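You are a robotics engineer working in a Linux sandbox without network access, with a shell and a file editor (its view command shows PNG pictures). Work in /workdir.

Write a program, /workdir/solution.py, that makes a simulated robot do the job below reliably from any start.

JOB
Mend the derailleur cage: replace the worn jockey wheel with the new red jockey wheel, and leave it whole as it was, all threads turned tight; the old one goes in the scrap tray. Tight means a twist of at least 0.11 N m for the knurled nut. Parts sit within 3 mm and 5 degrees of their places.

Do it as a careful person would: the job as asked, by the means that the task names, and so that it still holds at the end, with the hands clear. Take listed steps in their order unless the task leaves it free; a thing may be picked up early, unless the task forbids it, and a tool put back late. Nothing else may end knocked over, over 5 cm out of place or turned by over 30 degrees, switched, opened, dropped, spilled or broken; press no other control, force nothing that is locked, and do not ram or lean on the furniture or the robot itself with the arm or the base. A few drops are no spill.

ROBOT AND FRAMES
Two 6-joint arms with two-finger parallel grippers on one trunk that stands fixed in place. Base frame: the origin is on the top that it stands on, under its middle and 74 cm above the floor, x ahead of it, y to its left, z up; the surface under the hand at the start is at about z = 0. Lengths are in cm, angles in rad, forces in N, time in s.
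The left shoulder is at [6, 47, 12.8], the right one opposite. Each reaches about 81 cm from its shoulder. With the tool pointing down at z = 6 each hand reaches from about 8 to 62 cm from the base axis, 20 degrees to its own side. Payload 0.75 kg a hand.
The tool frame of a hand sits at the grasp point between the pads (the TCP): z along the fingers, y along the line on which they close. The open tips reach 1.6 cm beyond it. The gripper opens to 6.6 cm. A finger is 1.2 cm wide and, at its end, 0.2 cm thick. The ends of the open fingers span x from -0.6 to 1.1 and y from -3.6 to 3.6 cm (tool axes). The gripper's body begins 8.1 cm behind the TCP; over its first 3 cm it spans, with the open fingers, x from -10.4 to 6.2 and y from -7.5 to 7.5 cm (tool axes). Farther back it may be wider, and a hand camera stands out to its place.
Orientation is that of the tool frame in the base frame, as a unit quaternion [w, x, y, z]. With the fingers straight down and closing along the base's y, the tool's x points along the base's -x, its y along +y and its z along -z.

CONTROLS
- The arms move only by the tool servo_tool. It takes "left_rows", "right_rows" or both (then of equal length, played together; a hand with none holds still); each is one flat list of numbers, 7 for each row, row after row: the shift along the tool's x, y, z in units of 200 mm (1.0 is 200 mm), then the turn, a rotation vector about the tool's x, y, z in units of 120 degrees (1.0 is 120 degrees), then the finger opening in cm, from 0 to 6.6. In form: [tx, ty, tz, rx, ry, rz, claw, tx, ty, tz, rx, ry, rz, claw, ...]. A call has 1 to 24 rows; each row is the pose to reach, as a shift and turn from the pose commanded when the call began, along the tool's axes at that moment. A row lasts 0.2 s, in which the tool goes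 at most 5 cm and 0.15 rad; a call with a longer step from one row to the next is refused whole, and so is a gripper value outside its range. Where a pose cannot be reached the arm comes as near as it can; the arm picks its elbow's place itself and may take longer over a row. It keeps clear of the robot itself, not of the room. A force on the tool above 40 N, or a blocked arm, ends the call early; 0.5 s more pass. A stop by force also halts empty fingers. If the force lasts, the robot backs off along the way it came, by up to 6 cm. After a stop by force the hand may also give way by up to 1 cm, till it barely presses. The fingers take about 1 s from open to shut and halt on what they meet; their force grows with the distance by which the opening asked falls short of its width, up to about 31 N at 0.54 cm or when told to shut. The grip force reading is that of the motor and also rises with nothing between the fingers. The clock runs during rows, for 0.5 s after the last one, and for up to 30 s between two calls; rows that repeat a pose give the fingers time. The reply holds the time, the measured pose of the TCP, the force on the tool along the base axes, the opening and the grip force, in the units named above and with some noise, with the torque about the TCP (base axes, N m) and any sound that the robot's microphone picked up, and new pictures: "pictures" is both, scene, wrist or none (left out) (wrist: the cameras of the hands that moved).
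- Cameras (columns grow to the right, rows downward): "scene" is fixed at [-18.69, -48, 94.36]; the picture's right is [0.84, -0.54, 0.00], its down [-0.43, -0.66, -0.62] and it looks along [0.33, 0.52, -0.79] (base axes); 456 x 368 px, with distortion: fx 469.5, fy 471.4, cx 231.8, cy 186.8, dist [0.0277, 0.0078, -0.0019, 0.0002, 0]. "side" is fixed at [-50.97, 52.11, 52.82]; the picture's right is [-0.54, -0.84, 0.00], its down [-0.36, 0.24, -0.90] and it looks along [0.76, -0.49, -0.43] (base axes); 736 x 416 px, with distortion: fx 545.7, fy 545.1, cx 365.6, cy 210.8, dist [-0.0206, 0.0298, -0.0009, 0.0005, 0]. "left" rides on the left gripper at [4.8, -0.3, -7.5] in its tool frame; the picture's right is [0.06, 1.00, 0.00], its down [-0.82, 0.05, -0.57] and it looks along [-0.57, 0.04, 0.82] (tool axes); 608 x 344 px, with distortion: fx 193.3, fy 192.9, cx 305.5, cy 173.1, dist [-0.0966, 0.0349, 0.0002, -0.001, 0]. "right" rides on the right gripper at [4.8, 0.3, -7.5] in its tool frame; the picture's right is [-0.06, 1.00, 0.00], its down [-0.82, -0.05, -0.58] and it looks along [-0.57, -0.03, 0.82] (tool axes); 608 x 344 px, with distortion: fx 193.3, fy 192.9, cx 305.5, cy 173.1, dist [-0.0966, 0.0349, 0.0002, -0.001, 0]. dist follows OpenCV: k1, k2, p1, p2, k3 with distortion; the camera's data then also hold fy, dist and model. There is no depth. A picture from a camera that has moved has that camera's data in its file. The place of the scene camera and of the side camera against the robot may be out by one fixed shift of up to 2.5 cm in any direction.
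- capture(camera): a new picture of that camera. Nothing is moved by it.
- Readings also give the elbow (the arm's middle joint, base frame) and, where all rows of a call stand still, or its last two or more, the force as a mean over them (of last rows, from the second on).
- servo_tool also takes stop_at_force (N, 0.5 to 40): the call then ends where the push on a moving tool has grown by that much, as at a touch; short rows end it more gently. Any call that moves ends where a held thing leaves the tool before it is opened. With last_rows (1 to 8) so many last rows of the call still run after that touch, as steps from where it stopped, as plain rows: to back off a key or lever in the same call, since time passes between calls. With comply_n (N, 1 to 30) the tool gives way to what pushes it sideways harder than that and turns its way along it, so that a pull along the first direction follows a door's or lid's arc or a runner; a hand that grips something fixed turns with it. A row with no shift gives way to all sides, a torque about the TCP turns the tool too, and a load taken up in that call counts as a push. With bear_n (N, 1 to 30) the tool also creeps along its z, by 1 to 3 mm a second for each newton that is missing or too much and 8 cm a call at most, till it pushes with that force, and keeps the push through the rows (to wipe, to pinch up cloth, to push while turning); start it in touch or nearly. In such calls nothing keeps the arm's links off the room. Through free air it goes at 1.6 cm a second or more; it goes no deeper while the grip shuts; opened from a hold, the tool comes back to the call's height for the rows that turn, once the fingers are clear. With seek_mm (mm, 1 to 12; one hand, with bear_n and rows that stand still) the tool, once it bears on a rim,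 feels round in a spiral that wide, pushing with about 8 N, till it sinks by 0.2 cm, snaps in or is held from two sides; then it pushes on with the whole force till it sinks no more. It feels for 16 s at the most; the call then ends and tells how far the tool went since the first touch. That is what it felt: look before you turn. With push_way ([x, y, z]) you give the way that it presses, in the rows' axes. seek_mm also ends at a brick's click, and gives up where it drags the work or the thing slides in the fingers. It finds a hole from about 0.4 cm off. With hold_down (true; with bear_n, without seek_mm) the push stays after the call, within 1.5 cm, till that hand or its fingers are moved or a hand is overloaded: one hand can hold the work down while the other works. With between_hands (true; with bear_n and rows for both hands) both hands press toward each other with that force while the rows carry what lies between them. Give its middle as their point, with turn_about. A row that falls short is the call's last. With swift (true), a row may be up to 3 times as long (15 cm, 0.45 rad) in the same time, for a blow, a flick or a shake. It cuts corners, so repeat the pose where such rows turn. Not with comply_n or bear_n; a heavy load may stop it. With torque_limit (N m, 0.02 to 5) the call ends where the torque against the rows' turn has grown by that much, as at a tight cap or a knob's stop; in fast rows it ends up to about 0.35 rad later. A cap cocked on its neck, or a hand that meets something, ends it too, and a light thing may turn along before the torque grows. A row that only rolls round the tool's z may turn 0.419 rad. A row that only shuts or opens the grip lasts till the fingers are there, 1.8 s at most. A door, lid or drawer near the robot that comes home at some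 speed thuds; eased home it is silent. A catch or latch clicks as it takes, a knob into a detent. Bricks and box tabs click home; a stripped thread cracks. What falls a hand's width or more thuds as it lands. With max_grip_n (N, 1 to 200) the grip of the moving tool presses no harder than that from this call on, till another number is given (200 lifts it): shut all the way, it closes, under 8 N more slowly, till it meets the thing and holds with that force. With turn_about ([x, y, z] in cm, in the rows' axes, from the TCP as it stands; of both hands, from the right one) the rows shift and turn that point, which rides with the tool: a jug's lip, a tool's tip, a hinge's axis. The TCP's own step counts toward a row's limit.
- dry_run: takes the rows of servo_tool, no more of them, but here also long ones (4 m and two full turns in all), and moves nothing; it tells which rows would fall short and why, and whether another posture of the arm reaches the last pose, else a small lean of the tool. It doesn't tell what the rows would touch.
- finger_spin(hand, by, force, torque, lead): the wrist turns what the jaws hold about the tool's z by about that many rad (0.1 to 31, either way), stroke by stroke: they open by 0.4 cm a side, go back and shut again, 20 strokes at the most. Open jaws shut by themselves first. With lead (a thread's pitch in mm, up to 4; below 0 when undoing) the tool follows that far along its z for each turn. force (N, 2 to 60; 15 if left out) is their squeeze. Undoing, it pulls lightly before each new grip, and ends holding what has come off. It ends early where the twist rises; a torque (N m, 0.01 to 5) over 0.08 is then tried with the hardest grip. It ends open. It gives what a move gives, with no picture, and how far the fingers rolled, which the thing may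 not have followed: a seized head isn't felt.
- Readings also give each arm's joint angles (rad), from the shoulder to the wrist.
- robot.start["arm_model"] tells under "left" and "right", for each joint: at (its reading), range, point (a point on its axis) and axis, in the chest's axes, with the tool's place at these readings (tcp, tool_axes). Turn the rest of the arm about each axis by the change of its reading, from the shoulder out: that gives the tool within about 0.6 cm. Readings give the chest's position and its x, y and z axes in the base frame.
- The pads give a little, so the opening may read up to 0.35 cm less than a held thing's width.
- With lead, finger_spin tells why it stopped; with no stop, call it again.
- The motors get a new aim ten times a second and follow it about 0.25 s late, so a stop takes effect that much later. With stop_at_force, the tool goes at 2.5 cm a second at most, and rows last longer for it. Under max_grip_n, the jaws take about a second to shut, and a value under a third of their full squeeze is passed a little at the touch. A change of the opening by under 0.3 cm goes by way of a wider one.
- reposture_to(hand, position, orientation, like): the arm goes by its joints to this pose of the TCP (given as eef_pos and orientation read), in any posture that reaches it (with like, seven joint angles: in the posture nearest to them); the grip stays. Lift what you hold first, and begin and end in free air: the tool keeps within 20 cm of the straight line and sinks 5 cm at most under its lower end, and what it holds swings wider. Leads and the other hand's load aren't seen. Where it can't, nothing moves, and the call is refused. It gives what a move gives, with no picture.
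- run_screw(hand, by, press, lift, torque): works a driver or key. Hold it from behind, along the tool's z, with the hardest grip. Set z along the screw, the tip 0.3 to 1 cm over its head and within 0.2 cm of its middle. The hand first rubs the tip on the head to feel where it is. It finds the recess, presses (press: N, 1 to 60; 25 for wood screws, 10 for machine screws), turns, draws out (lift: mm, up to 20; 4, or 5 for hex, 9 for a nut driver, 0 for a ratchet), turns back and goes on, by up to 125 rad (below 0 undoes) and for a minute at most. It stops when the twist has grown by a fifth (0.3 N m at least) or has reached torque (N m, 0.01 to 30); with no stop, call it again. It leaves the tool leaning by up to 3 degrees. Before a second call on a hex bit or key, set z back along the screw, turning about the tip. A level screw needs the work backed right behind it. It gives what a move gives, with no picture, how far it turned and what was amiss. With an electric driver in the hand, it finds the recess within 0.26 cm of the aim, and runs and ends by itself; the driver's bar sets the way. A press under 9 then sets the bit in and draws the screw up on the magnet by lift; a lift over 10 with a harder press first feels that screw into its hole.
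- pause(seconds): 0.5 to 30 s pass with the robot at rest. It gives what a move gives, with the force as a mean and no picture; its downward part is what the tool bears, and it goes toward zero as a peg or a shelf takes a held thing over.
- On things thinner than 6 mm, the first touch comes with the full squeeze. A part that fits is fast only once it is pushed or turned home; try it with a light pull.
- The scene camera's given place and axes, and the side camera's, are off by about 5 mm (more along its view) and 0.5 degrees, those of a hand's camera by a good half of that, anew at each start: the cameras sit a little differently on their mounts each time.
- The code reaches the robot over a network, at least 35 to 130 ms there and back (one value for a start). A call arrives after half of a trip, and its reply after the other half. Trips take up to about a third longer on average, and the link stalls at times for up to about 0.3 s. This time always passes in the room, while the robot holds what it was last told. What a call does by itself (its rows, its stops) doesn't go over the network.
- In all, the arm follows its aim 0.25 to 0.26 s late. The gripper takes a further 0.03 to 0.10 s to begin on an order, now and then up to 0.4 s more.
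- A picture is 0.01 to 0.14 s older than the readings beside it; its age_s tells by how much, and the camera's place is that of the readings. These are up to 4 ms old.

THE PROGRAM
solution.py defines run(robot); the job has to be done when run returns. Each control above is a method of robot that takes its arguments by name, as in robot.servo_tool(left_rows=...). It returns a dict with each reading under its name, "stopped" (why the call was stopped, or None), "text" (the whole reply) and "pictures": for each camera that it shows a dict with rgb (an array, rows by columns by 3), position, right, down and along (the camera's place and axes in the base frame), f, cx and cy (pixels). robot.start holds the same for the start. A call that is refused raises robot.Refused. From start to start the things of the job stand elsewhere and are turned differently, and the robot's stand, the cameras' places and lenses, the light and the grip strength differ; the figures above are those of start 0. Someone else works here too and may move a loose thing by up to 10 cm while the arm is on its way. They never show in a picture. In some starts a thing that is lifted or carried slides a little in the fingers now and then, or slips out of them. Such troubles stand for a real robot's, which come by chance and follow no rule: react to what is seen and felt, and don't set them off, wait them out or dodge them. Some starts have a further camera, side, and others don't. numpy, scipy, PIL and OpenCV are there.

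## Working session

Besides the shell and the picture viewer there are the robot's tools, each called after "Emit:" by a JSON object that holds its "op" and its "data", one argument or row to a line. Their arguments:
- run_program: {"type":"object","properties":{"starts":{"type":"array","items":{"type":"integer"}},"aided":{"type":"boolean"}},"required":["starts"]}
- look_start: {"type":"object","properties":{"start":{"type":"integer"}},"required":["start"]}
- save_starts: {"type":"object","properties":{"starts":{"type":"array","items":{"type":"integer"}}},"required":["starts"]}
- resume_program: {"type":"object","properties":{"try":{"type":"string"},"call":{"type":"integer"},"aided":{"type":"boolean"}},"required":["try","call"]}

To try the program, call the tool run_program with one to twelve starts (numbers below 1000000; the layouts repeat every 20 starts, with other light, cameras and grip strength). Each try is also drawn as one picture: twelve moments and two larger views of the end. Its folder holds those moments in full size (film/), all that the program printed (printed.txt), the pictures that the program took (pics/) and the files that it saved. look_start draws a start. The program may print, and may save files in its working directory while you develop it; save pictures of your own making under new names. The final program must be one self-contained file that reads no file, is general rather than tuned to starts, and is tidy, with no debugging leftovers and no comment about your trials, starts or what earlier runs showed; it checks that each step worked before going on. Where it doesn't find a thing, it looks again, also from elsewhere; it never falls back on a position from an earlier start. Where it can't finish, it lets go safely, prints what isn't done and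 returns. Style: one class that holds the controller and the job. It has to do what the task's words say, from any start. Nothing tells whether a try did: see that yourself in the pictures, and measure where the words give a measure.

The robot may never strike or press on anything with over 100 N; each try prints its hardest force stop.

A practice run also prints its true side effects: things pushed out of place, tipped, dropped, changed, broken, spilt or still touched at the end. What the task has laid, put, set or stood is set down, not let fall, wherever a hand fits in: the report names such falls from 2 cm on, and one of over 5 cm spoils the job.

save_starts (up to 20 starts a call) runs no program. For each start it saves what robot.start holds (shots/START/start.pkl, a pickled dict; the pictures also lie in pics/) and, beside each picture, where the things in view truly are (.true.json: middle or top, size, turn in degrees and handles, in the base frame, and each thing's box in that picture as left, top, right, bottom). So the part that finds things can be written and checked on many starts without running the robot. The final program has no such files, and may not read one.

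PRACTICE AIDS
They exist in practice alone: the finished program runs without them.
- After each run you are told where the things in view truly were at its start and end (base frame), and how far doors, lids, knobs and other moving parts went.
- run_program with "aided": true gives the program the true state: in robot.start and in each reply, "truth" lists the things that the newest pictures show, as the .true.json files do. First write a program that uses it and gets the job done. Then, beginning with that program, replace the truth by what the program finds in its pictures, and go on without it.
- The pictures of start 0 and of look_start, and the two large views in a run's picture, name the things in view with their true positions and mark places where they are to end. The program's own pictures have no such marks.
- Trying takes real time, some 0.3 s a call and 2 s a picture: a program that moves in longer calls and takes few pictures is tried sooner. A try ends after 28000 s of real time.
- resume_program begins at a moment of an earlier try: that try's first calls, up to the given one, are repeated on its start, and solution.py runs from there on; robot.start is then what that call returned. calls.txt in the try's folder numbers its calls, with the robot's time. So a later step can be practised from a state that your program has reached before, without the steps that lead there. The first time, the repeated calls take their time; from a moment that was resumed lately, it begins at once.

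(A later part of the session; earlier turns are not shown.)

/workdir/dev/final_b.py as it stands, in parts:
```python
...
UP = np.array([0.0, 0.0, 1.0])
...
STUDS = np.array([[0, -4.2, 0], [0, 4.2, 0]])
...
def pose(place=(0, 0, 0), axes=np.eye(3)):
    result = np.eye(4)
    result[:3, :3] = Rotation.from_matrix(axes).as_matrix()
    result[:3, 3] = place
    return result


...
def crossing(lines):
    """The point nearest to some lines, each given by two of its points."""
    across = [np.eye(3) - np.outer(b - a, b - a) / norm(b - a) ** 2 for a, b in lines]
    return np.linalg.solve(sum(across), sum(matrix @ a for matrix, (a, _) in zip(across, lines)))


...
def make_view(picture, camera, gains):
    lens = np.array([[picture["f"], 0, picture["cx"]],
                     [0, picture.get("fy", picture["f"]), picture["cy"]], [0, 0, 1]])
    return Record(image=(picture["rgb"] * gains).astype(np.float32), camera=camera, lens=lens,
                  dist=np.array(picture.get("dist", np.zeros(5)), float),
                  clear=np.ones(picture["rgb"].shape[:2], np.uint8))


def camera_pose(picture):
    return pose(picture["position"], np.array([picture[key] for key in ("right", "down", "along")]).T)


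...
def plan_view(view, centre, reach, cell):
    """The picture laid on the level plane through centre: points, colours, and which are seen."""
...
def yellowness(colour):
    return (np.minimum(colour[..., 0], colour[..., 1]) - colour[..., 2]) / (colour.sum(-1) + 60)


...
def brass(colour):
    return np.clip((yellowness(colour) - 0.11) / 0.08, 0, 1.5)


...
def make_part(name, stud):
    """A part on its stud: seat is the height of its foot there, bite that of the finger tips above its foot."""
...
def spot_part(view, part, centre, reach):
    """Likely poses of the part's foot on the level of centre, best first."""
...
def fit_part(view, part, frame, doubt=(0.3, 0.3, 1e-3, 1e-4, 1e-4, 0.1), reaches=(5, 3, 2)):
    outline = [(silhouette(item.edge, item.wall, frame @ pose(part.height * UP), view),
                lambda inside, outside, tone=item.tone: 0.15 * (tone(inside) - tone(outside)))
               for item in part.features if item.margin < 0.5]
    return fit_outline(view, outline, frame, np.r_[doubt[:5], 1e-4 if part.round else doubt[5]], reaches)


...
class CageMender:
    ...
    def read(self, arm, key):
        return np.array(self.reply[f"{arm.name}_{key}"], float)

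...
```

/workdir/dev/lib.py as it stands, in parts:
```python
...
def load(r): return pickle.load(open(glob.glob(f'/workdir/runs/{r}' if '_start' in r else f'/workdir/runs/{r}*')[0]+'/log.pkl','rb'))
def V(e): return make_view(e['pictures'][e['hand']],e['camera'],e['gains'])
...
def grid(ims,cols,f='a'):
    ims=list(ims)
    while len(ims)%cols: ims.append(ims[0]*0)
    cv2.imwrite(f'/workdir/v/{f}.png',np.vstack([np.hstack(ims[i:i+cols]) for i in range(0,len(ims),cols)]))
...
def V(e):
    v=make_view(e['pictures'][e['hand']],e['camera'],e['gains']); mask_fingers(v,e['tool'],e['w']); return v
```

Emit:
{"op": "run_program", "data": {
  "starts": [10015,10101,10203,10304,10407,10509,10610,10714,10806,10917,11013,11118]
}}

```text
start 10015: the simulator could not run this start; take another

start 10101: the program ran to its end; ended at 1479 s after 1118 calls; force stops 0; side effects: none; picture: runs/060_start10101/film.png
truly, at the start (base frame, cm): red jockey wheel middle [12.0, 4.2, 5.4], turned -90.0 degrees; bearing seal middle [12.0, 4.2, 6.0], turned -90.0 degrees; dust cover middle [12.0, 4.2, 6.4], turned -90.0 degrees; red jockey wheel middle [15.0, -22.1, 2.2], turned -119.0 degrees; bearing seal middle [12.0, -4.2, 6.0], turned -90.0 degrees; cage plate middle [12.0, 0.0, 7.3], turned -90.0 degrees; knurled nut middle [12.0, 4.2, 7.7], turned -90.0 degrees; knurled nut middle [12.0, -4.2, 7.7], turned -90.0 degrees; worn jockey wheel middle [12.0, -4.2, 5.4], turned -90.0 degrees; scrap tray top [12.0, 28.0, 0.4], turned -90.0 degrees; leaflet middle [41.9, -10.4, 13.3], turned -77.0 degrees; oil can middle [49.8, 43.1, 9.3], turned -104.0 degrees; wheel rest middle [15.0, -22.1, 0.9], turned -119.0 degrees; scrap tray middle [12.0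, 28.0, 1.5], turned -90.0 degrees
truly, at the end (base frame, cm): red jockey wheel middle [12.0, 4.2, 5.4], turned -90.0 degrees; bearing seal middle [12.0, 4.2, 6.0], turned -90.0 degrees; dust cover middle [12.0, 4.2, 6.4], turned -90.0 degrees; red jockey wheel middle [12.0, -4.2, 5.4], turned 136.0 degrees; bearing seal middle [12.0, -4.2, 6.0], turned 175.0 degrees; dust cover middle [12.0, -4.2, 6.4], turned -90.0 degrees; cage plate middle [12.0, -0.1, 7.3], turned -90.0 degrees; knurled nut middle [12.0, 4.2, 7.7], turned -5.0 degrees; knurled nut middle [12.0, -4.2, 7.6], turned -85.0 degrees; worn jockey wheel middle [12.1, 28.0, 0.8], turned -90.0 degrees; scrap tray top [11.9, 27.8, 0.4], turned -90.0 degrees; scrap tray middle [11.9, 27.8, 1.5], turned -90.0 degrees; wheel rest middle [15.0, -22.1, 0.9], turned -119.0 degrees; leaflet middle [41.9, -10.4, 13.3], turned -77.0 degrees; oil can middle [49.8, 43.1, 9.3], turned -104.0 degrees; masking tape middle [52.2, -43.0, 1.3], turned -76.0 degrees
Trouble while trying to take the bearing seal off: the bearing seal slipped out of the fingers.
The cage is mended.

start 10203: the program ran to its end; ended at 1485 s after 1097 calls; force stops 0; side effects: none; picture: runs/060_start10203/film.png
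truly, at the start (base frame, cm): red jockey wheel middle [12.0, 4.2, 5.4], turned -90.0 degrees; bearing seal middle [12.0, 4.2, 6.0], turned -90.0 degrees; red jockey wheel middle [11.3, -20.3, 2.2], turned -113.0 degrees; bearing seal middle [12.0, -4.2, 6.0], turned -90.0 degrees; cage plate middle [12.0, 0.0, 7.3], turned -90.0 degrees; knurled nut middle [12.0, 4.2, 7.7], turned -90.0 degrees; knurled nut middle [12.0, -4.2, 7.7], turned -90.0 degrees; worn jockey wheel middle [12.0, -4.2, 5.4], turned -90.0 degrees; scrap tray top [12.0, 28.0, 0.4], turned -90.0 degrees; oil can middle [49.8, 43.1, 9.3], turned -104.0 degrees; leaflet middle [42.4, -11.7, 13.3], turned -106.0 degrees; wheel rest middle [11.3, -20.3, 0.9], turned -113.0 degrees; scrap tray middle [12.0, 28.0, 1.5], turned -90.0 degrees
truly, at the end (base frame, cm): red jockey wheel middle [12.0, 4.2, 5.4], turned -90.0 degrees; bearing seal middle [12.0, 4.2, 6.0], turned -90.0 degrees; dust cover middle [12.0, 4.2, 6.4], turned -90.0 degrees; red jockey wheel middle [12.0, -4.2, 5.4], turned 127.0 degrees; bearing seal middle [12.0, -4.2, 6.0], turned -89.0 degrees; dust cover middle [12.0, -4.2, 6.4], turned -90.0 degrees; cage plate middle [12.0, 0.0, 7.3], turned -90.0 degrees; knurled nut middle [12.0, 4.2, 7.6], turned -77.0 degrees; knurled nut middle [12.0, -4.2, 7.6], turned -84.0 degrees; worn jockey wheel middle [12.3, 28.2, 0.8], turned -90.0 degrees; scrap tray top [12.0, 28.0, 0.4], turned -90.0 degrees; scrap tray middle [12.0, 28.0, 1.5], turned -90.0 degrees; wheel rest middle [11.3, -20.3, 0.9], turned -113.0 degrees; leaflet middle [42.4, -11.7, 13.3], turned -106.0 degrees; oil can middle [49.8, 43.1, 9.3], turned -104.0 degrees; masking tape middle [52.2, -43.0, 1.3],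 turned -76.0 degrees
The cage is mended.

start 10304: the program ran to its end; ended at 1512 s after 1157 calls; force stops 0; side effects: none; picture: runs/060_start10304/film.png
truly, at the start (base frame, cm): red jockey wheel middle [12.0, 4.2, 5.4], turned -90.0 degrees; bearing seal middle [12.0, 4.2, 6.0], turned -90.0 degrees; dust cover middle [12.0, 4.2, 6.4], turned -90.0 degrees; red jockey wheel middle [11.8, -26.6, 2.2], turned -85.0 degrees; bearing seal middle [12.0, -4.2, 6.0], turned -90.0 degrees; cage plate middle [12.0, 0.0, 7.3], turned -90.0 degrees; knurled nut middle [12.0, 4.2, 7.7], turned -90.0 degrees; knurled nut middle [12.0, -4.2, 7.7], turned -90.0 degrees; worn jockey wheel middle [12.0, -4.2, 5.4], turned -90.0 degrees; scrap tray top [12.0, 28.0, 0.4], turned -90.0 degrees; leaflet middle [38.7, 7.0, 13.3], turned -72.0 degrees; scrap tray middle [12.0, 28.0, 1.5], turned -90.0 degrees; wheel rest middle [11.8, -26.6, 0.9], turned -85.0 degrees; oil can middle [49.8, 43.1, 9.3], turned -104.0 degrees
truly, at the end (base frame, cm): red jockey wheel middle [12.0, 4.2, 5.4], turned -90.0 degrees; bearing seal middle [12.0, 4.2, 6.0], turned -90.0 degrees; dust cover middle [12.0, 4.2, 6.4], turned -90.0 degrees; red jockey wheel middle [12.0, -4.2, 5.4], turned -130.0 degrees; bearing seal middle [12.0, -4.2, 6.0], turned -91.0 degrees; dust cover middle [12.0, -4.2, 6.4], turned -161.0 degrees; cage plate middle [12.0, -0.1, 7.3], turned -90.0 degrees; knurled nut middle [12.0, 4.2, 7.6], turned -78.0 degrees; knurled nut middle [12.0, -4.2, 7.6], turned -72.0 degrees; worn jockey wheel middle [12.2, 28.2, 0.8], turned -90.0 degrees; scrap tray top [12.0, 28.0, 0.4], turned -90.0 degrees; scrap tray middle [12.0, 28.0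, 1.5], turned -90.0 degrees; wheel rest middle [11.8, -26.6, 0.9], turned -85.0 degrees; leaflet middle [38.7, 7.0, 13.3], turned -72.0 degrees; oil can middle [49.8, 43.1, 9.3], turned -104.0 degrees; masking tape middle [52.2, -43.0, 1.3], turned -76.0 degrees
Trouble while trying to take the dust cover off: the dust cover slipped out of the fingers.
The cage is mended.

start 10407: the program ran to its end; ended at 1569 s after 1135 calls; force stops 1, the hardest at 40 N; side effects: none; picture: runs/060_start10407/film.png
truly, at the start (base frame, cm): red jockey wheel middle [12.0, -0.8, 5.4], turned -90.0 degrees; bearing seal middle [12.0, -0.8, 6.0], turned -90.0 degrees; red jockey wheel middle [16.5, -24.2, 2.2], turned -67.0 degrees; bearing seal middle [12.0, -9.2, 6.0], turned -90.0 degrees; cage plate middle [12.0, -5.0, 7.3], turned -90.0 degrees; knurled nut middle [12.0, -0.8, 7.7], turned -90.0 degrees; knurled nut middle [12.0, -9.2, 7.7], turned -90.0 degrees; worn jockey wheel middle [12.0, -9.2, 5.4], turned -90.0 degrees; scrap tray top [12.0, 23.0, 0.4], turned -90.0 degrees; leaflet middle [42.8, -12.8, 13.3], turned -76.0 degrees; wheel rest middle [16.5, -24.2, 0.9], turned -67.0 degrees; scrap tray middle [12.0, 23.0, 1.5], turned -90.0 degrees; oil can middle [49.8, 38.1, 9.3], turned -104.0 degrees
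truly, at the end (base frame, cm): red jockey wheel middle [12.0, -0.8, 5.4], turned -90.0 degrees; bearing seal middle [12.0, -0.8, 6.0], turned -90.0 degrees; dust cover middle [12.0, -0.8, 6.4], turned -90.0 degrees; red jockey wheel middle [12.0, -9.2, 5.4], turned -121.0 degrees; cage plate middle [12.1, -5.0, 7.3], turned -90.0 degrees; knurled nut middle [12.0, -0.8, 7.6], turned -111.0 degrees; knurled nut middle [12.0, -9.2, 7.7], turned -17.0 degrees; worn jockey wheel middle [12.3, 23.3, 0.8], turned -15.0 degrees; scrap tray top [12.0, 23.1, 0.4], turned -90.0 degrees; wheel rest middle [16.5, -24.1, 0.9], turned -67.0 degrees; scrap tray middle [12.0, 23.1, 1.5], turned -90.0 degrees; leaflet middle [42.8, -12.8, 13.3], turned -76.0 degrees; oil can middle [49.8, 38.1, 9.3], turned -104.0 degrees
Trouble while trying to put the worn wheel in the scrap tray: the worn wheel slipped out of the fingers.
Trouble while trying to put the new wheel on: the new wheel slipped out of the fingers.
The cage is mended.

start 10509: the program ran to its end; ended at 1415 s after 1045 calls; force stops 0; side effects: none; picture: runs/060_start10509/film.png
truly, at the start (base frame, cm): red jockey wheel middle [12.0, 4.2, 5.4], turned -90.0 degrees; bearing seal middle [12.0, 4.2, 6.0], turned -90.0 degrees; red jockey wheel middle [20.0, -17.6, 2.2], turned -96.0 degrees; bearing seal middle [12.0, -4.2, 6.0], turned -90.0 degrees; cage plate middle [12.0, 0.0, 7.3], turned -90.0 degrees; knurled nut middle [12.0, 4.2, 7.7], turned -90.0 degrees; knurled nut middle [12.0, -4.2, 7.7], turned -90.0 degrees; worn jockey wheel middle [12.0, -4.2, 5.4], turned -90.0 degrees; scrap tray top [12.0, 28.0, 0.4], turned -90.0 degrees; leaflet middle [43.4, -11.2,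 13.3], turned -82.0 degrees; wheel rest middle [20.0, -17.6, 0.9], turned -96.0 degrees; oil can middle [49.8, 43.0, 9.3], turned -104.0 degrees; scrap tray middle [12.0, 28.0, 1.5], turned -90.0 degrees
truly, at the end (base frame, cm): red jockey wheel middle [12.0, 4.2, 5.4], turned -90.0 degrees; bearing seal middle [12.0, 4.2, 6.0], turned -90.0 degrees; dust cover middle [12.0, 4.2, 6.4], turned -90.0 degrees; red jockey wheel middle [12.0, -4.2, 5.4], turned -127.0 degrees; bearing seal middle [12.0, -4.2, 6.0], turned -90.0 degrees; cage plate middle [12.0, -0.1, 7.3], turned -91.0 degrees; knurled nut middle [12.0, 4.2, 7.6], turned -99.0 degrees; knurled nut middle [12.0, -4.2, 7.6], turned -77.0 degrees; worn jockey wheel middle [12.3, 28.7, 0.8], turned -90.0 degrees; scrap tray top [12.1, 28.6, 0.4], turned -90.0 degrees; scrap tray middle [12.1, 28.6, 1.5], turned -90.0 degrees; wheel rest middle [20.0, -17.6, 0.9], turned -96.0 degrees; leaflet middle [43.4, -11.2, 13.3], turned -82.0 degrees; oil can middle [49.8, 43.0, 9.3], turned -104.0 degrees; masking tape middle [52.2, -43.0, 1.3], turned -76.0 degrees
The cage is mended.

start 10610: the program ran to its end; ended at 1582 s after 1148 calls; force stops 0; side effects: none; picture: runs/060_start10610/film.png
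truly, at the start (base frame, cm): red jockey wheel middle [12.0, 4.2, 5.4], turned -90.0 degrees; bearing seal middle [12.0, 4.2, 6.0], turned -90.0 degrees; red jockey wheel middle [16.3, -24.7, 2.2], turned -64.0 degrees; bearing seal middle [12.0, -4.2, 6.0], turned -90.0 degrees; cage plate middle [12.0, 0.0, 7.3], turned -90.0 degrees; knurled nut middle [12.0, 4.2, 7.7], turned -90.0 degrees; knurled nut middle [12.0, -4.2, 7.7], turned -90.0 degrees; worn jockey wheel middle [12.0, -4.2, 5.4], turned -90.0 degrees; scrap tray top [12.0, 28.0, 0.4], turned -90.0 degrees; leaflet middle [41.1, -5.8, 13.3], turned -104.0 degrees; oil can middle [49.8, 43.1, 9.3], turned -104.0 degrees; scrap tray middle [12.0, 28.0, 1.5], turned -90.0 degrees; wheel rest middle [16.3, -24.7, 0.9], turned -64.0 degrees
truly, at the end (base frame, cm): red jockey wheel middle [12.0, 4.2, 5.4], turned -90.0 degrees; bearing seal middle [12.0, 4.2, 6.0], turned -90.0 degrees; dust cover middle [12.0, 4.2, 6.4], turned -90.0 degrees; red jockey wheel middle [12.0, -4.2, 5.4], turned -121.0 degrees; bearing seal middle [12.0, -4.2, 6.0], turned -88.0 degrees; cage plate middle [12.0, 0.1, 7.3], turned -90.0 degrees; knurled nut middle [12.0, 4.2, 7.7], turned 2.0 degrees; knurled nut middle [12.0, -4.2, 7.7], turned -20.0 degrees; worn jockey wheel middle [12.3, 28.2, 0.8], turned -90.0 degrees; scrap tray top [12.0, 27.9, 0.4], turned -90.0 degrees; wheel rest middle [16.3, -24.7, 0.9], turned -64.0 degrees; scrap tray middle [12.0, 27.9, 1.5], turned -90.0 degrees; leaflet middle [41.1, -5.8, 13.3], turned -104.0 degrees; oil can middle [49.8, 43.1, 9.3], turned -104.0 degrees; masking tape middle [52.2, -43.0, 1.3], turned -76.0 degrees
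Trouble while trying to take the bearing seal off: the bearing seal is stuck.
The cage is mended.

start 10714: the program ran to its end; ended at 1438 s after 1051 calls; force stops 0; side effects: none; picture: runs/060_start10714/film.png
truly, at the start (base frame, cm): red jockey wheel middle [12.0, 4.2, 5.4], turned -90.0 degrees; bearing seal middle [12.0, 4.2, 6.0], turned -90.0 degrees; red jockey wheel middle [5.3, -24.1, 2.2], turned -124.0 degrees; bearing seal middle [12.0, -4.2, 6.0], turned -90.0 degrees; cage plate middle [12.0, 0.0, 7.3], turned -90.0 degrees; knurled nut middle [12.0, 4.2, 7.7], turned -90.0 degrees; knurled nut middle [12.0, -4.2, 7.7], turned -90.0 degrees; worn jockey wheel middle [12.0, -4.2, 5.4], turned -90.0 degrees; scrap tray top [12.0, 28.0, 0.4], turned -90.0 degrees; leaflet middle [38.4, -6.9, 13.3], turned -105.0 degrees; oil can middle [49.8, 43.0, 9.3], turned -104.0 degrees; scrap tray middle [12.0, 28.0, 1.5], turned -90.0 degrees; wheel rest middle [5.3, -24.1, 0.9], turned -124.0 degrees
truly, at the end (base frame, cm): red jockey wheel middle [12.0, 4.2, 5.4], turned -90.0 degrees; bearing seal middle [12.0, 4.2, 6.0], turned -90.0 degrees; dust cover middle [12.0, 4.2, 6.4], turned -90.0 degrees; red jockey wheel middle [12.0, -4.2, 5.4], turned 135.0 degrees; bearing seal middle [12.0, -4.2, 6.0], turned -86.0 degrees; dust cover middle [12.0, -4.2, 6.4], turned -90.0 degrees; cage plate middle [12.0, -0.1, 7.3], turned -90.0 degrees; knurled nut middle [12.0, 4.2, 7.6], turned -51.0 degrees; knurled nut middle [12.0, -4.2, 7.6], turned -60.0 degrees; worn jockey wheel middle [12.2, 28.0, 0.8], turned -90.0 degrees; scrap tray top [12.0, 27.7, 0.4], turned -90.0 degrees; scrap tray middle [12.0, 27.7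, 1.5], turned -90.0 degrees; wheel rest middle [5.3, -24.1, 0.9], turned -124.0 degrees; leaflet middle [38.4, -6.9, 13.3], turned -105.0 degrees; oil can middle [49.8, 43.0, 9.3], turned -104.0 degrees; masking tape middle [52.2, -43.0, 1.3], turned -76.0 degrees
The cage is mended.

start 10806: the program ran to its end; ended at 1432 s after 1073 calls; force stops 0; side effects: none; picture: runs/060_start10806/film.png
truly, at the start (base frame, cm): red jockey wheel middle [12.0, 4.2, 5.4], turned -90.0 degrees; bearing seal middle [12.0, 4.2, 6.0], turned -90.0 degrees; red jockey wheel middle [1.7, -15.5, 2.2], turned -55.0 degrees; bearing seal middle [12.0, -4.2, 6.0], turned -90.0 degrees; cage plate middle [12.0, 0.0, 7.3], turned -90.0 degrees; knurled nut middle [12.0, 4.2, 7.7], turned -90.0 degrees; knurled nut middle [12.0, -4.2, 7.7], turned -90.0 degrees; worn jockey wheel middle [12.0, -4.2, 5.4], turned -90.0 degrees; scrap tray top [12.0, 28.0, 0.4], turned -90.0 degrees; leaflet middle [39.4, -5.9, 13.3], turned -100.0 degrees; oil can middle [49.8, 43.0, 9.3], turned -104.0 degrees; scrap tray middle [12.0, 28.0, 1.5], turned -90.0 degrees; wheel rest middle [1.7, -15.5, 0.9], turned -55.0 degrees
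truly, at the end (base frame, cm): red jockey wheel middle [12.0, 4.2, 5.4], turned -90.0 degrees; bearing seal middle [12.0, 4.2, 6.0], turned -90.0 degrees; dust cover middle [12.0, 4.2, 6.4], turned -90.0 degrees; red jockey wheel middle [12.0, -4.2, 5.4], turned -136.0 degrees; bearing seal middle [12.0, -4.2, 6.0], turned -91.0 degrees; cage plate middle [12.1, 0.0, 7.3], turned -90.0 degrees; knurled nut middle [12.0, 4.2, 7.6], turned -82.0 degrees; knurled nut middle [12.0, -4.2, 7.7], turned -22.0 degrees; worn jockey wheel middle [12.3, 28.0, 0.8], turned -90.0 degrees; scrap tray top [12.0, 27.9, 0.4], turned -90.0 degrees; scrap tray middle [12.0, 27.9, 1.5], turned -90.0 degrees; wheel rest middle [1.7, -15.5, 0.9], turned -55.0 degrees; leaflet middle [39.4, -5.9, 13.3], turned -100.0 degrees; oil can middle [49.8, 43.0, 9.3], turned -104.0 degrees; masking tape middle [52.2, -43.0, 1.3], turned -76.0 degrees
The cage is mended.

start 10917: the program ran to its end; ended at 1517 s after 1146 calls; force stops 0; side effects: none; picture: runs/060_start10917/film.png
truly, at the start (base frame, cm): red jockey wheel middle [12.0, 4.2, 5.4], turned -90.0 degrees; bearing seal middle [12.0, 4.2, 6.0], turned -90.0 degrees; red jockey wheel middle [13.2, -18.4, 2.2], turned -94.0 degrees; bearing seal middle [12.0, -4.2, 6.0], turned -90.0 degrees; cage plate middle [12.0, 0.0, 7.3], turned -90.0 degrees; knurled nut middle [12.0, 4.2, 7.7], turned -90.0 degrees; knurled nut middle [12.0, -4.2, 7.7], turned -90.0 degrees; worn jockey wheel middle [12.0, -4.2, 5.4], turned -90.0 degrees; scrap tray top [12.0, 28.0, 0.4], turned -90.0 degrees; masking tape middle [52.2, -43.0, 1.3], turned -76.0 degrees; scrap tray middle [12.0, 28.0, 1.5], turned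 -90.0 degrees; leaflet middle [40.9, 0.3, 13.3], turned -100.0 degrees; oil can middle [49.8, 43.0, 9.3], turned -104.0 degrees; wheel rest middle [13.2, -18.4, 0.9], turned -94.0 degrees
truly, at the end (base frame, cm): red jockey wheel middle [12.0, 4.2, 5.4], turned -90.0 degrees; bearing seal middle [12.0, 4.2, 6.0], turned -90.0 degrees; dust cover middle [12.0, 4.2, 6.4], turned -90.0 degrees; red jockey wheel middle [12.0, -4.3, 5.4], turned -124.0 degrees; bearing seal middle [12.0, -4.2, 6.0], turned -90.0 degrees; dust cover middle [12.0, -4.2, 6.4], turned -90.0 degrees; cage plate middle [12.1, 0.0, 7.3], turned -90.0 degrees; knurled nut middle [12.0, 4.2, 7.6], turned -84.0 degrees; knurled nut middle [12.0, -4.2, 7.6], turned -104.0 degrees; worn jockey wheel middle [12.1, 28.0, 0.8], turned -90.0 degrees; scrap tray top [12.0, 27.7, 0.4], turned -90.0 degrees; scrap tray middle [12.0, 27.7, 1.5], turned -90.0 degrees; wheel rest middle [13.2, -18.4, 0.9], turned -94.0 degrees; leaflet middle [40.9, 0.3, 13.3], turned -100.0 degrees; oil can middle [49.8, 43.0, 9.3], turned -104.0 degrees; masking tape middle [52.2, -43.0, 1.3], turned -76.0 degrees
The cage is mended.

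start 11013: the program ran to its end; ended at 1702 s after 1204 calls; force stops 0; side effects: none; picture: runs/060_start11013/film.png
truly, at the start (base frame, cm): red jockey wheel middle [12.0, -0.8, 5.4], turned -90.0 degrees; bearing seal middle [12.0, -0.8, 6.0], turned -90.0 degrees; red jockey wheel middle [4.6, -27.4, 2.2], turned -97.0 degrees; bearing seal middle [12.0, -9.2, 6.0], turned -90.0 degrees; cage plate middle [12.0, -5.0, 7.3], turned -90.0 degrees; knurled nut middle [12.0, -0.8, 7.7], turned -90.0 degrees; knurled nut middle [12.0, -9.2, 7.7], turned -90.0 degrees; worn jockey wheel middle [12.0, -9.2, 5.4], turned -90.0 degrees; scrap tray top [12.0, 23.0, 0.4], turned -90.0 degrees; leaflet middle [40.0, -6.2, 13.3], turned -100.0 degrees; scrap tray middle [12.0, 23.0, 1.5], turned -90.0 degrees; wheel rest middle [4.6, -27.4, 0.9], turned -97.0 degrees; oil can middle [49.8, 38.0, 9.3], turned -104.0 degrees
truly, at the end (base frame, cm): red jockey wheel middle [12.0, -0.8, 5.4], turned -90.0 degrees; bearing seal middle [12.0, -0.8, 6.0], turned -90.0 degrees; dust cover middle [12.0, -0.8, 6.4], turned -90.0 degrees; red jockey wheel middle [12.0, -9.2, 5.4], turned 128.0 degrees; bearing seal middle [12.0, -9.2, 6.0], turned -90.0 degrees; dust cover middle [12.0, -9.2, 6.4], turned -90.0 degrees; cage plate middle [12.1, -5.0, 7.3], turned -90.0 degrees; knurled nut middle [12.0, -0.8, 7.6], turned -78.0 degrees; knurled nut middle [12.0, -9.2, 7.6], turned -71.0 degrees; worn jockey wheel middle [12.2, 23.2, 0.8], turned -90.0 degrees; scrap tray top [12.0, 23.0, 0.4], turned -90.0 degrees; scrap tray middle [12.0, 23.0, 1.5], turned -90.0 degrees; wheel rest middle [4.6, -27.4, 0.9], turned -97.0 degrees; leaflet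 middle [40.0, -6.2, 13.3], turned -100.0 degrees; oil can middle [49.8, 38.0, 9.3], turned -104.0 degrees
Trouble while trying to put the dust cover on: the dust cover slipped out of the fingers.
Trouble while trying to put the cage plate on: the cage plate slipped out of the fingers.
The cage is mended.

start 11118: the program ran to its end; ended at 1566 s after 1169 calls; force stops 0; side effects: none; picture: runs/060_start11118/film.png
truly, at the start (base frame, cm): red jockey wheel middle [12.0, 4.2, 5.4], turned -90.0 degrees; bearing seal middle [12.0, 4.2, 6.0], turned -90.0 degrees; dust cover middle [12.0, 4.2, 6.4], turned -90.0 degrees; red jockey wheel middle [22.1, -25.8, 2.2], turned -97.0 degrees; bearing seal middle [12.0, -4.2, 6.0], turned -90.0 degrees; cage plate middle [12.0, 0.0, 7.3], turned -90.0 degrees; knurled nut middle [12.0, 4.2, 7.7], turned -90.0 degrees; knurled nut middle [12.0, -4.2, 7.7], turned -90.0 degrees; worn jockey wheel middle [12.0, -4.2, 5.4], turned -90.0 degrees; scrap tray top [12.0, 28.0, 0.4], turned -90.0 degrees; masking tape middle [52.2, -43.0, 1.3], turned -76.0 degrees; leaflet middle [40.5, 6.7, 13.3], turned -76.0 degrees; oil can middle [49.8, 43.0, 9.3], turned -104.0 degrees; wheel rest middle [22.1, -25.8, 0.9], turned -97.0 degrees; scrap tray middle [12.0, 28.0, 1.5], turned -90.0 degrees
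truly, at the end (base frame, cm): red jockey wheel middle [12.0, 4.2, 5.4], turned -90.0 degrees; bearing seal middle [12.0, 4.2, 6.0], turned -90.0 degrees; dust cover middle [12.0, 4.2, 6.4], turned -90.0 degrees; red jockey wheel middle [12.0, -4.2, 5.4], turned -142.0 degrees; bearing seal middle [12.0, -4.2, 6.0], turned -89.0 degrees; dust cover middle [12.0, -4.2, 6.4], turned -90.0 degrees; cage plate middle [12.0, -0.1, 7.3], turned -90.0 degrees; knurled nut middle [12.0, 4.2, 7.7], turned -16.0 degrees; knurled nut middle [12.0, -4.2, 7.7], turned -18.0 degrees; worn jockey wheel middle [12.3, 27.7, 0.8], turned -90.0 degrees; scrap tray top [12.0, 27.4, 0.4], turned -90.0 degrees; scrap tray middle [12.0, 27.4, 1.5], turned -90.0 degrees; wheel rest middle [22.1, -25.8, 0.9], turned -97.0 degrees; leaflet middle [40.5, 6.7, 13.3], turned -76.0 degrees; oil can middle [49.8, 43.0, 9.3], turned -104.0 degrees; masking tape middle [52.2, -43.0, 1.3], turned -76.0 degrees
Trouble while trying to screw a nut on tight: the nut was not found.
Trouble while trying to screw a nut on tight: the nut was not found.
The cage is mended.
```

```bash
cd /workdir; ls runs/060_start10407/pics | tail -5; ls runs/060_start11118/pics | grep -c png; cat runs/060_start10407/pics/$(ls runs/060_start10407/pics | grep json | tail -1) | head -c 600; echo; for s in 10407 11118; do grep -n capture runs/060_start$s/calls.txt | tail -42 | awk '{printf "%s ", $1}' | sed 's/[0-9]*://g'; echo; done; cat > /tmp/a.py <<'E'
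exec(open('/workdir/dev/lib.py').read())
L=load('059_start7617'); I=[i for i,e in enumerate(L) if e.get('pictures')]
print([(k-len(I),L[i]['tag'].split('/')[1]+'/'+'/'.join(L[i]['tag'].split('/')[-3:-1])) for k,i in enumerate(I)][-24:])
E
python3 /tmp/a.py
```

```text
868_right.png
884_right.json
884_right.png
888_right.json
888_right.png
114
{"position": [17.34, -9.83, 18.07], "right": [-0.0559, -0.9981, 0.0264], "down": [-0.8084, 0.0608, 0.5854], "along": [-0.5859, 0.0115, -0.8103], "f": 193.3, "cx": 305.5, "cy": 173.1, "fy": 192.9, "dist": [-0.0966, 0.0349, 0.0002, -0.001, 0], "model": "radial", "age_s": 0.096}
563 566 576 581 593 598 601 604 620 623 626 638 642 661 664 667 670 683 687 707 710 713 716 728 732 755 758 761 764 779 783 800 803 806 809 824 828 944 947 950 969 973 
670 697 700 703 706 719 723 734 737 740 743 745 748 751 754 757 760 763 766 770 773 776 778 781 784 787 790 793 797 800 803 806 810 813 816 829 833 997 1000 1003 1013 1017 Traceback (most recent call last):
  File "/tmp/a.py", line 3, in <module>
    print([(k-len(I),L[i]['tag'].split('/')[1]+'/'+'/'.join(L[i]['tag'].split('/')[-3:-1])) for k,i in enumerate(I)][-24:])
                     ~~~~~~~~~~~~~~~~~~~~~~^^^
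IndexError: list index out of range
```

View /workdir/runs/060_start10407/film.png

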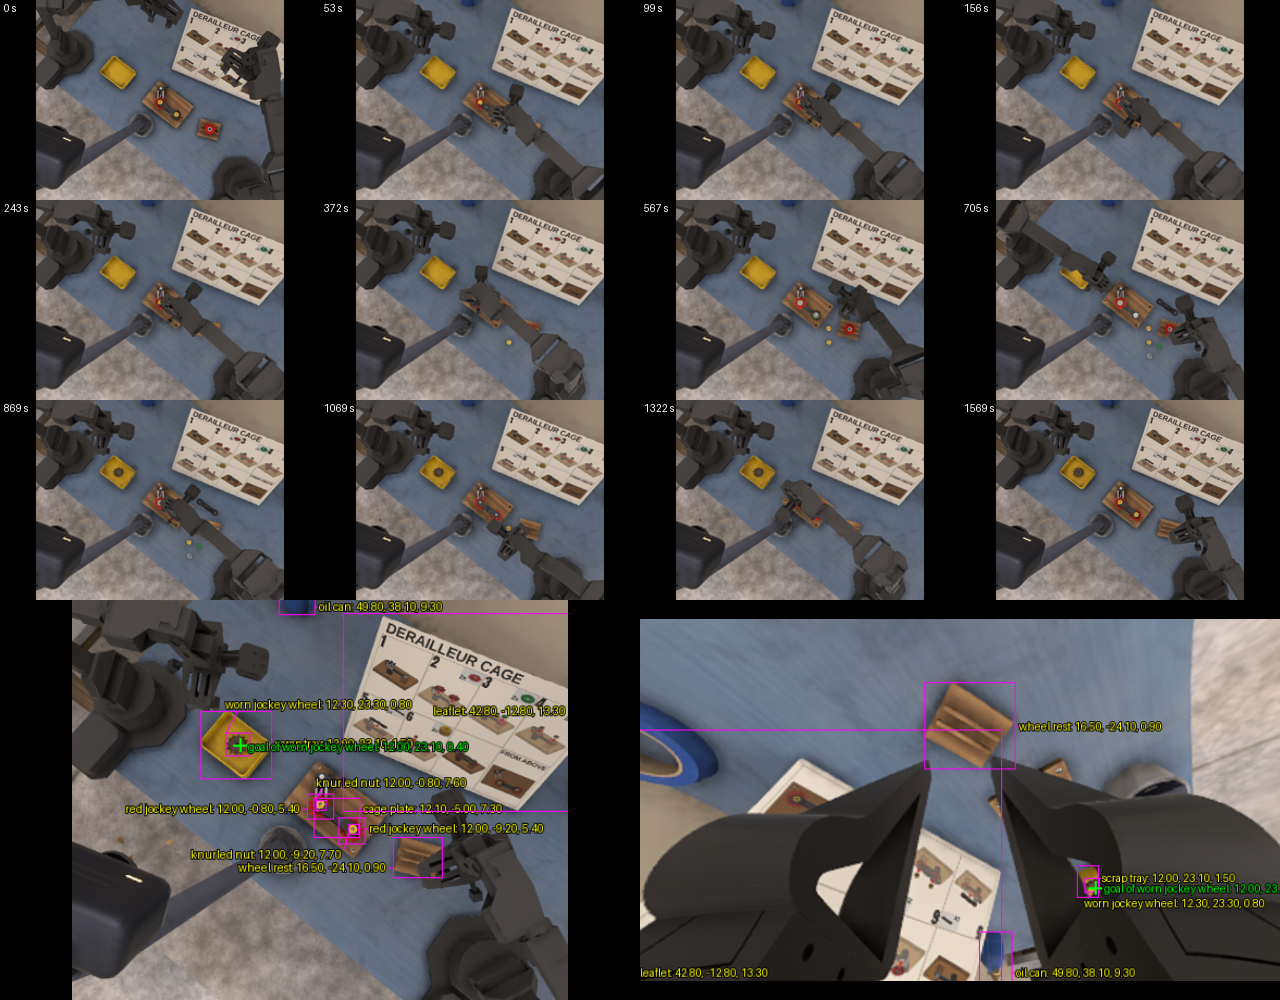

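```bash
cd /workdir && cat > /tmp/a.py <<'E'
exec(open('/workdir/dev/lib.py').read())
import json
ims=[]
for s,y0 in ((10407,-5),(10509,0),(10610,0),(10806,0),(10101,0),(10304,0),(11013,-5)):
    F=sorted(glob.glob(f'/workdir/runs/060_start{s}/pics/*_right.json'),key=lambda f:int(f.split('/')[-1].split('_')[0]))
    sel=[]
    for f in F[len(F)//2:]:
        j=json.load(open(f)); p=np.array(j['position'])
        if abs(p[0]-10)<1.6 and abs(p[1]-y0+4)<1.6 and 18.3<p[2]<20.5 and j['along'][0]>.4: sel.append(f)
    print(s,[f.split('/')[-1] for f in sel]); col=[]
    for f in sel[-3:]:
        im=cv2.imread(f[:-4]+'png')[0:110,245:365]; im=cv2.resize(im,(180,165),interpolation=cv2.INTER_CUBIC); cv2.putText(im,str(s),(2,160),0,.45,(0,255,255)); col.append(im)
    ims.append(np.vstack(col))
grid(ims,7)
F=sorted(glob.glob('/workdir/runs/060_start11118/pics/*_right.png'),key=lambda f:int(f.split('/')[-1].split('_')[0]))
print([f.split('/')[-1][:-10] for f in F[-38:]])
grid([cv2.resize(cv2.imread(f),None,fx=.68,fy=.68,interpolation=cv2.INTER_AREA) for f in F[-34:-25]+F[-13:-7]],3,'b')
E
python3 /tmp/a.py
```

```text
10407 ['717_right.json', '764_right.json', '813_right.json']
10509 ['613_right.json', '668_right.json', '721_right.json']
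10610 ['684_right.json', '739_right.json', '808_right.json']
10806 ['643_right.json', '688_right.json', '749_right.json']
10101 ['665_right.json', '722_right.json', '770_right.json']
10304 ['704_right.json', '761_right.json', '809_right.json']
11013 ['651_right.json', '706_right.json', '794_right.json']
['762', '776', '780', '791', '794', '797', '800', '802', '805', '809', '812', '815', '818', '821', '824', '828', '831', '834', '836', '839', '842', '845', '848', '852', '856', '859', '862', '865', '869', '872', '875', '888', '893', '1060', '1063', '1067', '1077', '1081']
```

View /workdir/v/a.png

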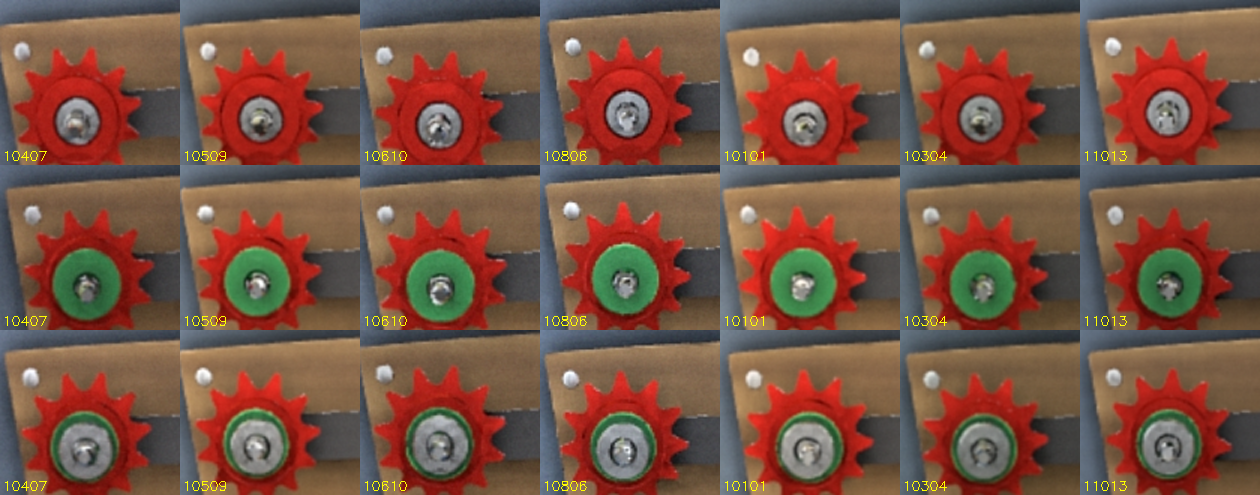

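View /workdir/v/b.png

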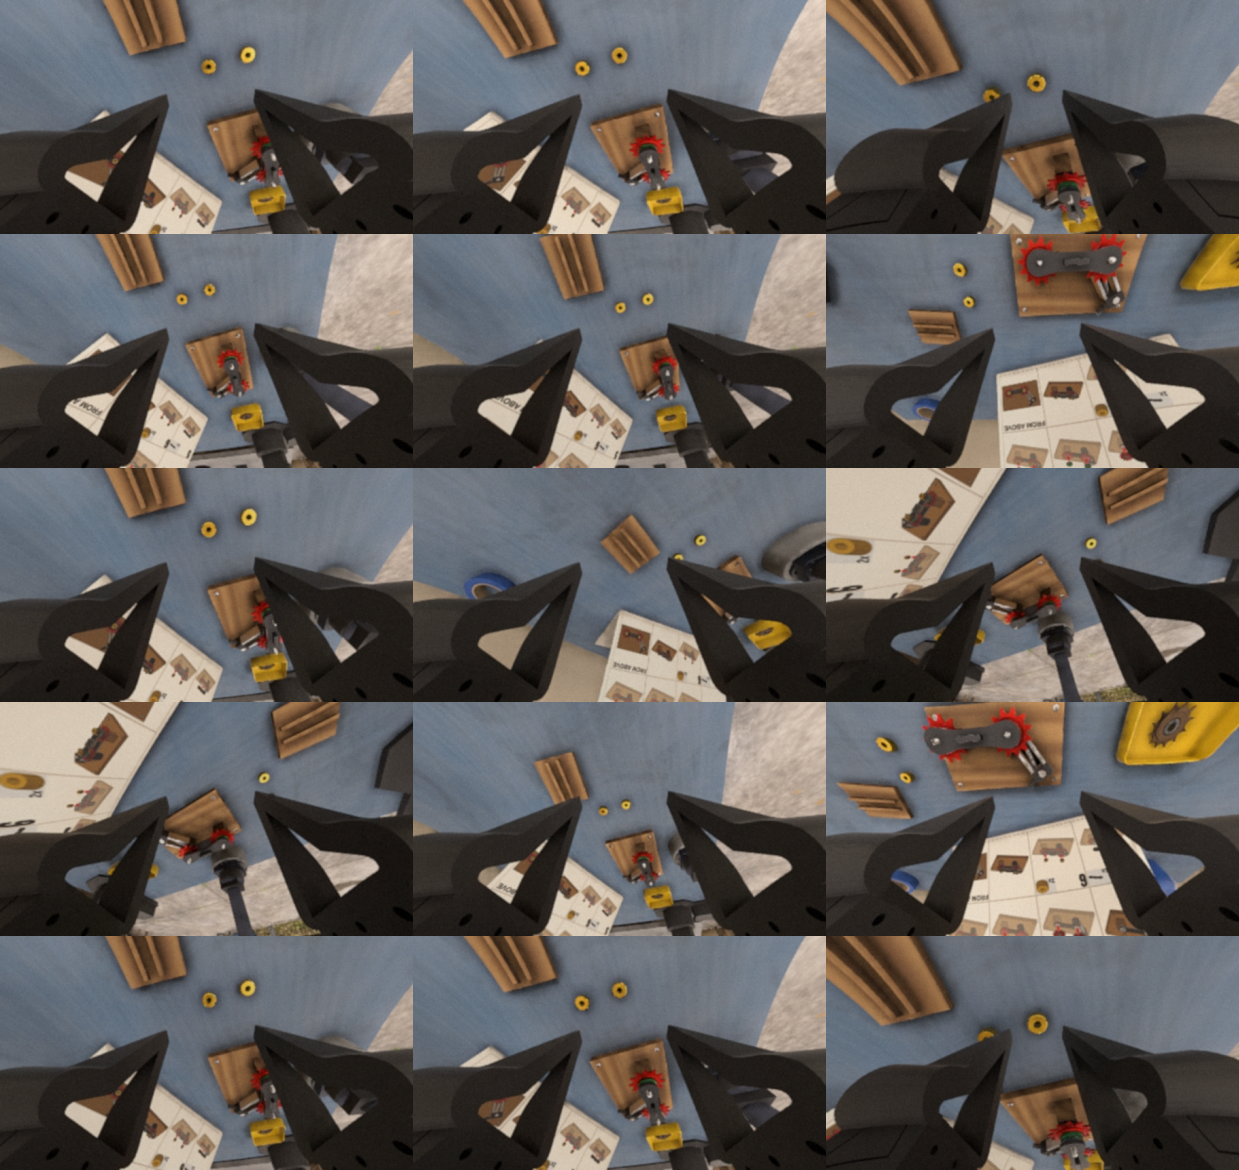

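```bash
cd /workdir && cat > dev/matches.py <<'E'
exec(open('/workdir/dev/lib.py').read())
import os,collections
# collect examine views (the three before a successful grip), once
if not os.path.exists('/workdir/dev/exam.pkl') or len(sys.argv)>1:
    S=[]
    for d in sorted(sum([glob.glob(f'/workdir/runs/{r}_start*/log.pkl') for r in sys.argv[1:]],[])):
        L=pickle.load(open(d,'rb')); I=[i for i,e in enumerate(L) if e.get('pictures') and i]
        for k,i in enumerate(I):
            if 'take_off/check_hold' in L[i]['tag'] and all('examine' in L[j]['tag'] for j in I[k-3:k]) and L[i].get('load'):
                g=[e for e in L[I[k-1]:i] if e['tag'].endswith('grip/fingers')][-1]; p=(g['tool']@L[i]['hold'])[:3,3]; p[2]=min((0,1.5,1.8),key=lambda z:abs(z-p[2]+.08))
                for n,j in enumerate(I[k-3:k]): S.append((d.split('/')[-2],L[i]['load'],n,p,{x:L[j][x] for x in ('pictures','hand','camera','gains','tool','w')}))
    pickle.dump(S,open('/workdir/dev/exam.pkl','wb'))
S=pickle.load(open('/workdir/dev/exam.pkl','rb')); R=collections.defaultdict(list)
for d,name,n,p,e in S:
    g=spot_part(V(e),make_part(name,STUDS[0]),p,1.5); R[name,n].append((round(float(g[0].match),2) if g else 0,d[9:]))
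for k in sorted(R): v=sorted(R[k]); print(k,len(v),'median',v[len(v)//2][0],v[:4])
E
python3 dev/matches.py 052 053 057 059; cat > /tmp/a.py <<'E'
exec(open('/workdir/dev/lib.py').read())
import json
F=sorted(glob.glob('/workdir/runs/060_start11118/pics/*_right.png'),key=lambda f:int(f.split('/')[-1].split('_')[0]))
rgb=lambda f:cv2.imread(f)[...,::-1]
b=rgb(F[1])[-30:, np.r_[30:100, -100:-30]].mean((0, 1)); g=b.mean()/b; print(b,g); ims=[]
for f in F[-34:-31]+F[-10:-7]:
    j=json.load(open(f[:-3]+'json')); j['rgb']=rgb(f); v=make_view(j,camera_pose(j),g)
    G=spot_part(v,make_part('nut',STUDS[0]),np.array([12,-17,0.]),3); print(f[-13:],[(round(float(x.match),2),x.frame[:3,3]) for x in G])
    c=(G[0].frame[:3,3] if G else np.array([12,-17,0.]))+UP*1.08
    C=plan_view(v,c,2,.02)[1][:200,:200]; ims.append(np.vstack([np.clip(C[...,::-1]*1.3,0,255),np.dstack([brass(C)*170]*3)]).astype('u1'))
grid(ims,6)
E
python3 /tmp/a.py
```

```text
('bearing seal', 0) 44 median 0.97 [(0.92, '7312'), (0.92, '7819'), (0.93, '7718'), (0.94, '4818')]
('bearing seal', 1) 44 median 0.98 [(0.86, '7819'), (0.94, '2201'), (0.95, '6303'), (0.96, '3312')]
('bearing seal', 2) 44 median 0.99 [(0.97, '3211'), (0.97, '6303'), (0.97, '7312'), (0.98, '2100')]
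('cage plate', 0) 42 median 0.94 [(0.75, '2302'), (0.75, '7010'), (0.78, '6101'), (0.79, '4919')]
('cage plate', 1) 42 median 0.94 [(0.86, '3716'), (0.87, '6303'), (0.88, '8105'), (0.9, '2100')]
('cage plate', 2) 42 median 0.9 [(0.81, '3716'), (0.82, '7312'), (0.83, '4717'), (0.84, '7413')]
('dust cover', 0) 44 median 1.0 [(1.0, '2100'), (1.0, '2201'), (1.0, '2302'), (1.0, '2807')]
('dust cover', 1) 44 median 1.0 [(0.97, '4717'), (0.99, '2302'), (0.99, '3716'), (0.99, '4919')]
('dust cover', 2) 44 median 1.0 [(0.99, '3110'), (0.99, '4919'), (0.99, '5109'), (0.99, '7819')]
('new wheel', 0) 47 median 0.99 [(0.98, '2100'), (0.98, '3716'), (0.98, '4514'), (0.98, '4919')]
('new wheel', 1) 47 median 0.99 [(0.98, '3312'), (0.98, '6202'), (0.98, '7718'), (0.99, '2100')]
('new wheel', 2) 47 median 0.99 [(0.98, '5109'), (0.99, '2100'), (0.99, '2201'), (0.99, '2302')]
('nut', 0) 84 median 0.93 [(0.67, '6909'), (0.68, '2302'), (0.69, '2201'), (0.69, '5007')]
('nut', 1) 84 median 0.9 [(0.85, '8302'), (0.86, '3312'), (0.86, '7718'), (0.86, '8302')]
('nut', 2) 84 median 0.96 [(0.93, '4919'), (0.93, '8302'), (0.94, '4408'), (0.94, '7908')]
[25.31 21.58 17.66] [0.85 1.   1.22]
794_right.png [(0.66, array([ 11.88, -16.77,   0.  ]))]
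797_right.png [(0.88, array([ 11.74, -17.12,   0.  ]))]
800_right.png [(0.92, array([ 11.88, -17.05,   0.  ]))]
869_right.png [(0.74, array([ 11.81, -16.84,   0.  ]))]
872_right.png [(0.86, array([ 11.74, -17.12,   0.  ]))]
875_right.png [(0.95, array([ 11.95, -17.05,   0.  ]))]
```

View /workdir/v/a.png

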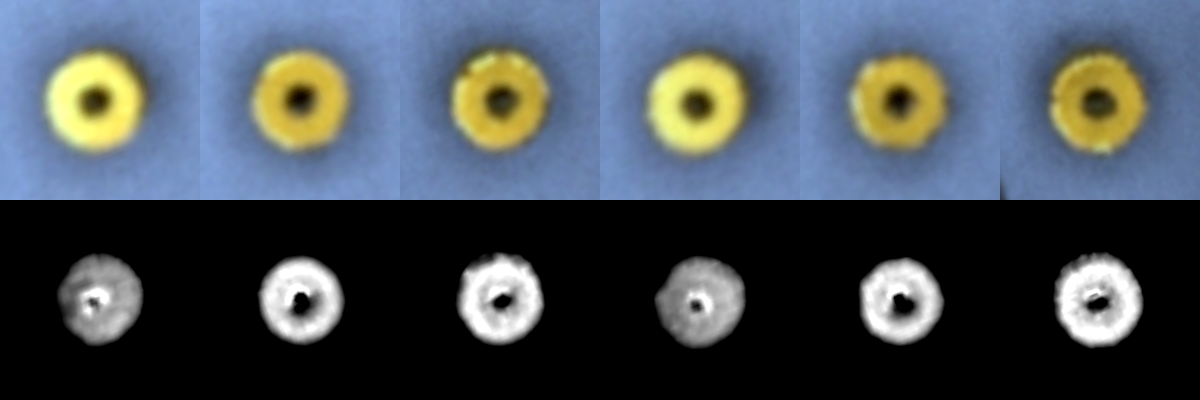

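```bash
cd /workdir && cat > /tmp/a.py <<'E'
exec(open('/workdir/dev/lib.py').read())
import json,collections
S=pickle.load(open('/workdir/dev/exam.pkl','rb'))
F=sorted(glob.glob('/workdir/runs/060_start11118/pics/*_right.png'),key=lambda f:int(f.split('/')[-1].split('_')[0]))
rgb=lambda f:cv2.imread(f)[...,::-1]; g=np.array([.85,1,1.22])
def jv(f): j=json.load(open(f[:-3]+'json')); j['rgb']=rgb(f); return make_view(j,camera_pose(j),g)
def tri(part,views,p):
    fr=pose(p); s=[]; m=[]
    for v in views:
        G=spot_part(v,part,fr[:3,3],2.5); fr=fit_part(v,part,G[0].frame).frame; m.append(G[0].match); s.append((v.camera[:3,3],fr[:3,3]+UP*part.height))
    return crossing(s)[2]-part.height-p[2],min(m)
def test(label,names=('nut',),wall=None):
    for name in names:
        part=make_part(name,STUDS[0])
        if wall is not None: part.features[0].wall=wall
        r=np.array([tri(part,[V(S[k][4]),V(S[k+1][4])],S[k][3]) for k in range(0,len(S),3) if S[k][1]==name])
        print(label,name,'z err mean %.2f sd %.2f min %.2f max %.2f | match min %.2f'%(r[:,0].mean(),r[:,0].std(),r[:,0].min(),r[:,0].max(),r[:,1].min()), name=='nut' and [np.round(tri(part,[jv(F[i]),jv(F[i+1])],np.array([12,-17,0.])),2) for i in (-34,-10)])
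test('old',('nut','dust cover','bearing seal','cage plate','new wheel'))
def brass(colour): return np.interp(yellowness(colour),[0,.11,.23],[0,.5,2])
for w in (1.08,.6,.3,0): test('new wall %.1f'%w,wall=w)
E
python3 /tmp/a.py
```

```text
old nut z err mean 0.03 sd 0.15 min -0.28 max 0.92 | match min 0.67 [array([1.19, 0.66]), array([1.19, 0.74])]
old dust cover z err mean 0.05 sd 0.10 min -0.24 max 0.28 | match min 0.97 False
old bearing seal z err mean 0.03 sd 0.13 min -0.29 max 0.33 | match min 0.86 False
old cage plate z err mean 0.08 sd 0.13 min -0.16 max 0.36 | match min 0.76 False
old new wheel z err mean 0.09 sd 0.10 min -0.05 max 0.35 | match min 0.98 False
new wall 1.1 nut z err mean 0.06 sd 0.11 min -0.23 max 0.35 | match min 0.95 [array([0.4 , 0.94]), array([0.42, 0.97])]
new wall 0.6 nut z err mean 0.12 sd 0.14 min -0.19 max 0.48 | match min 0.95 [array([0.74, 0.94]), array([0.52, 0.97])]
new wall 0.3 nut z err mean 0.14 sd 0.11 min -0.11 max 0.41 | match min 0.95 [array([0.48, 0.94]), array([0.45, 0.97])]
new wall 0.0 nut z err mean 0.03 sd 0.11 min -0.24 max 0.25 | match min 0.95 [array([0.31, 0.94]), array([0.31, 0.97])]
```

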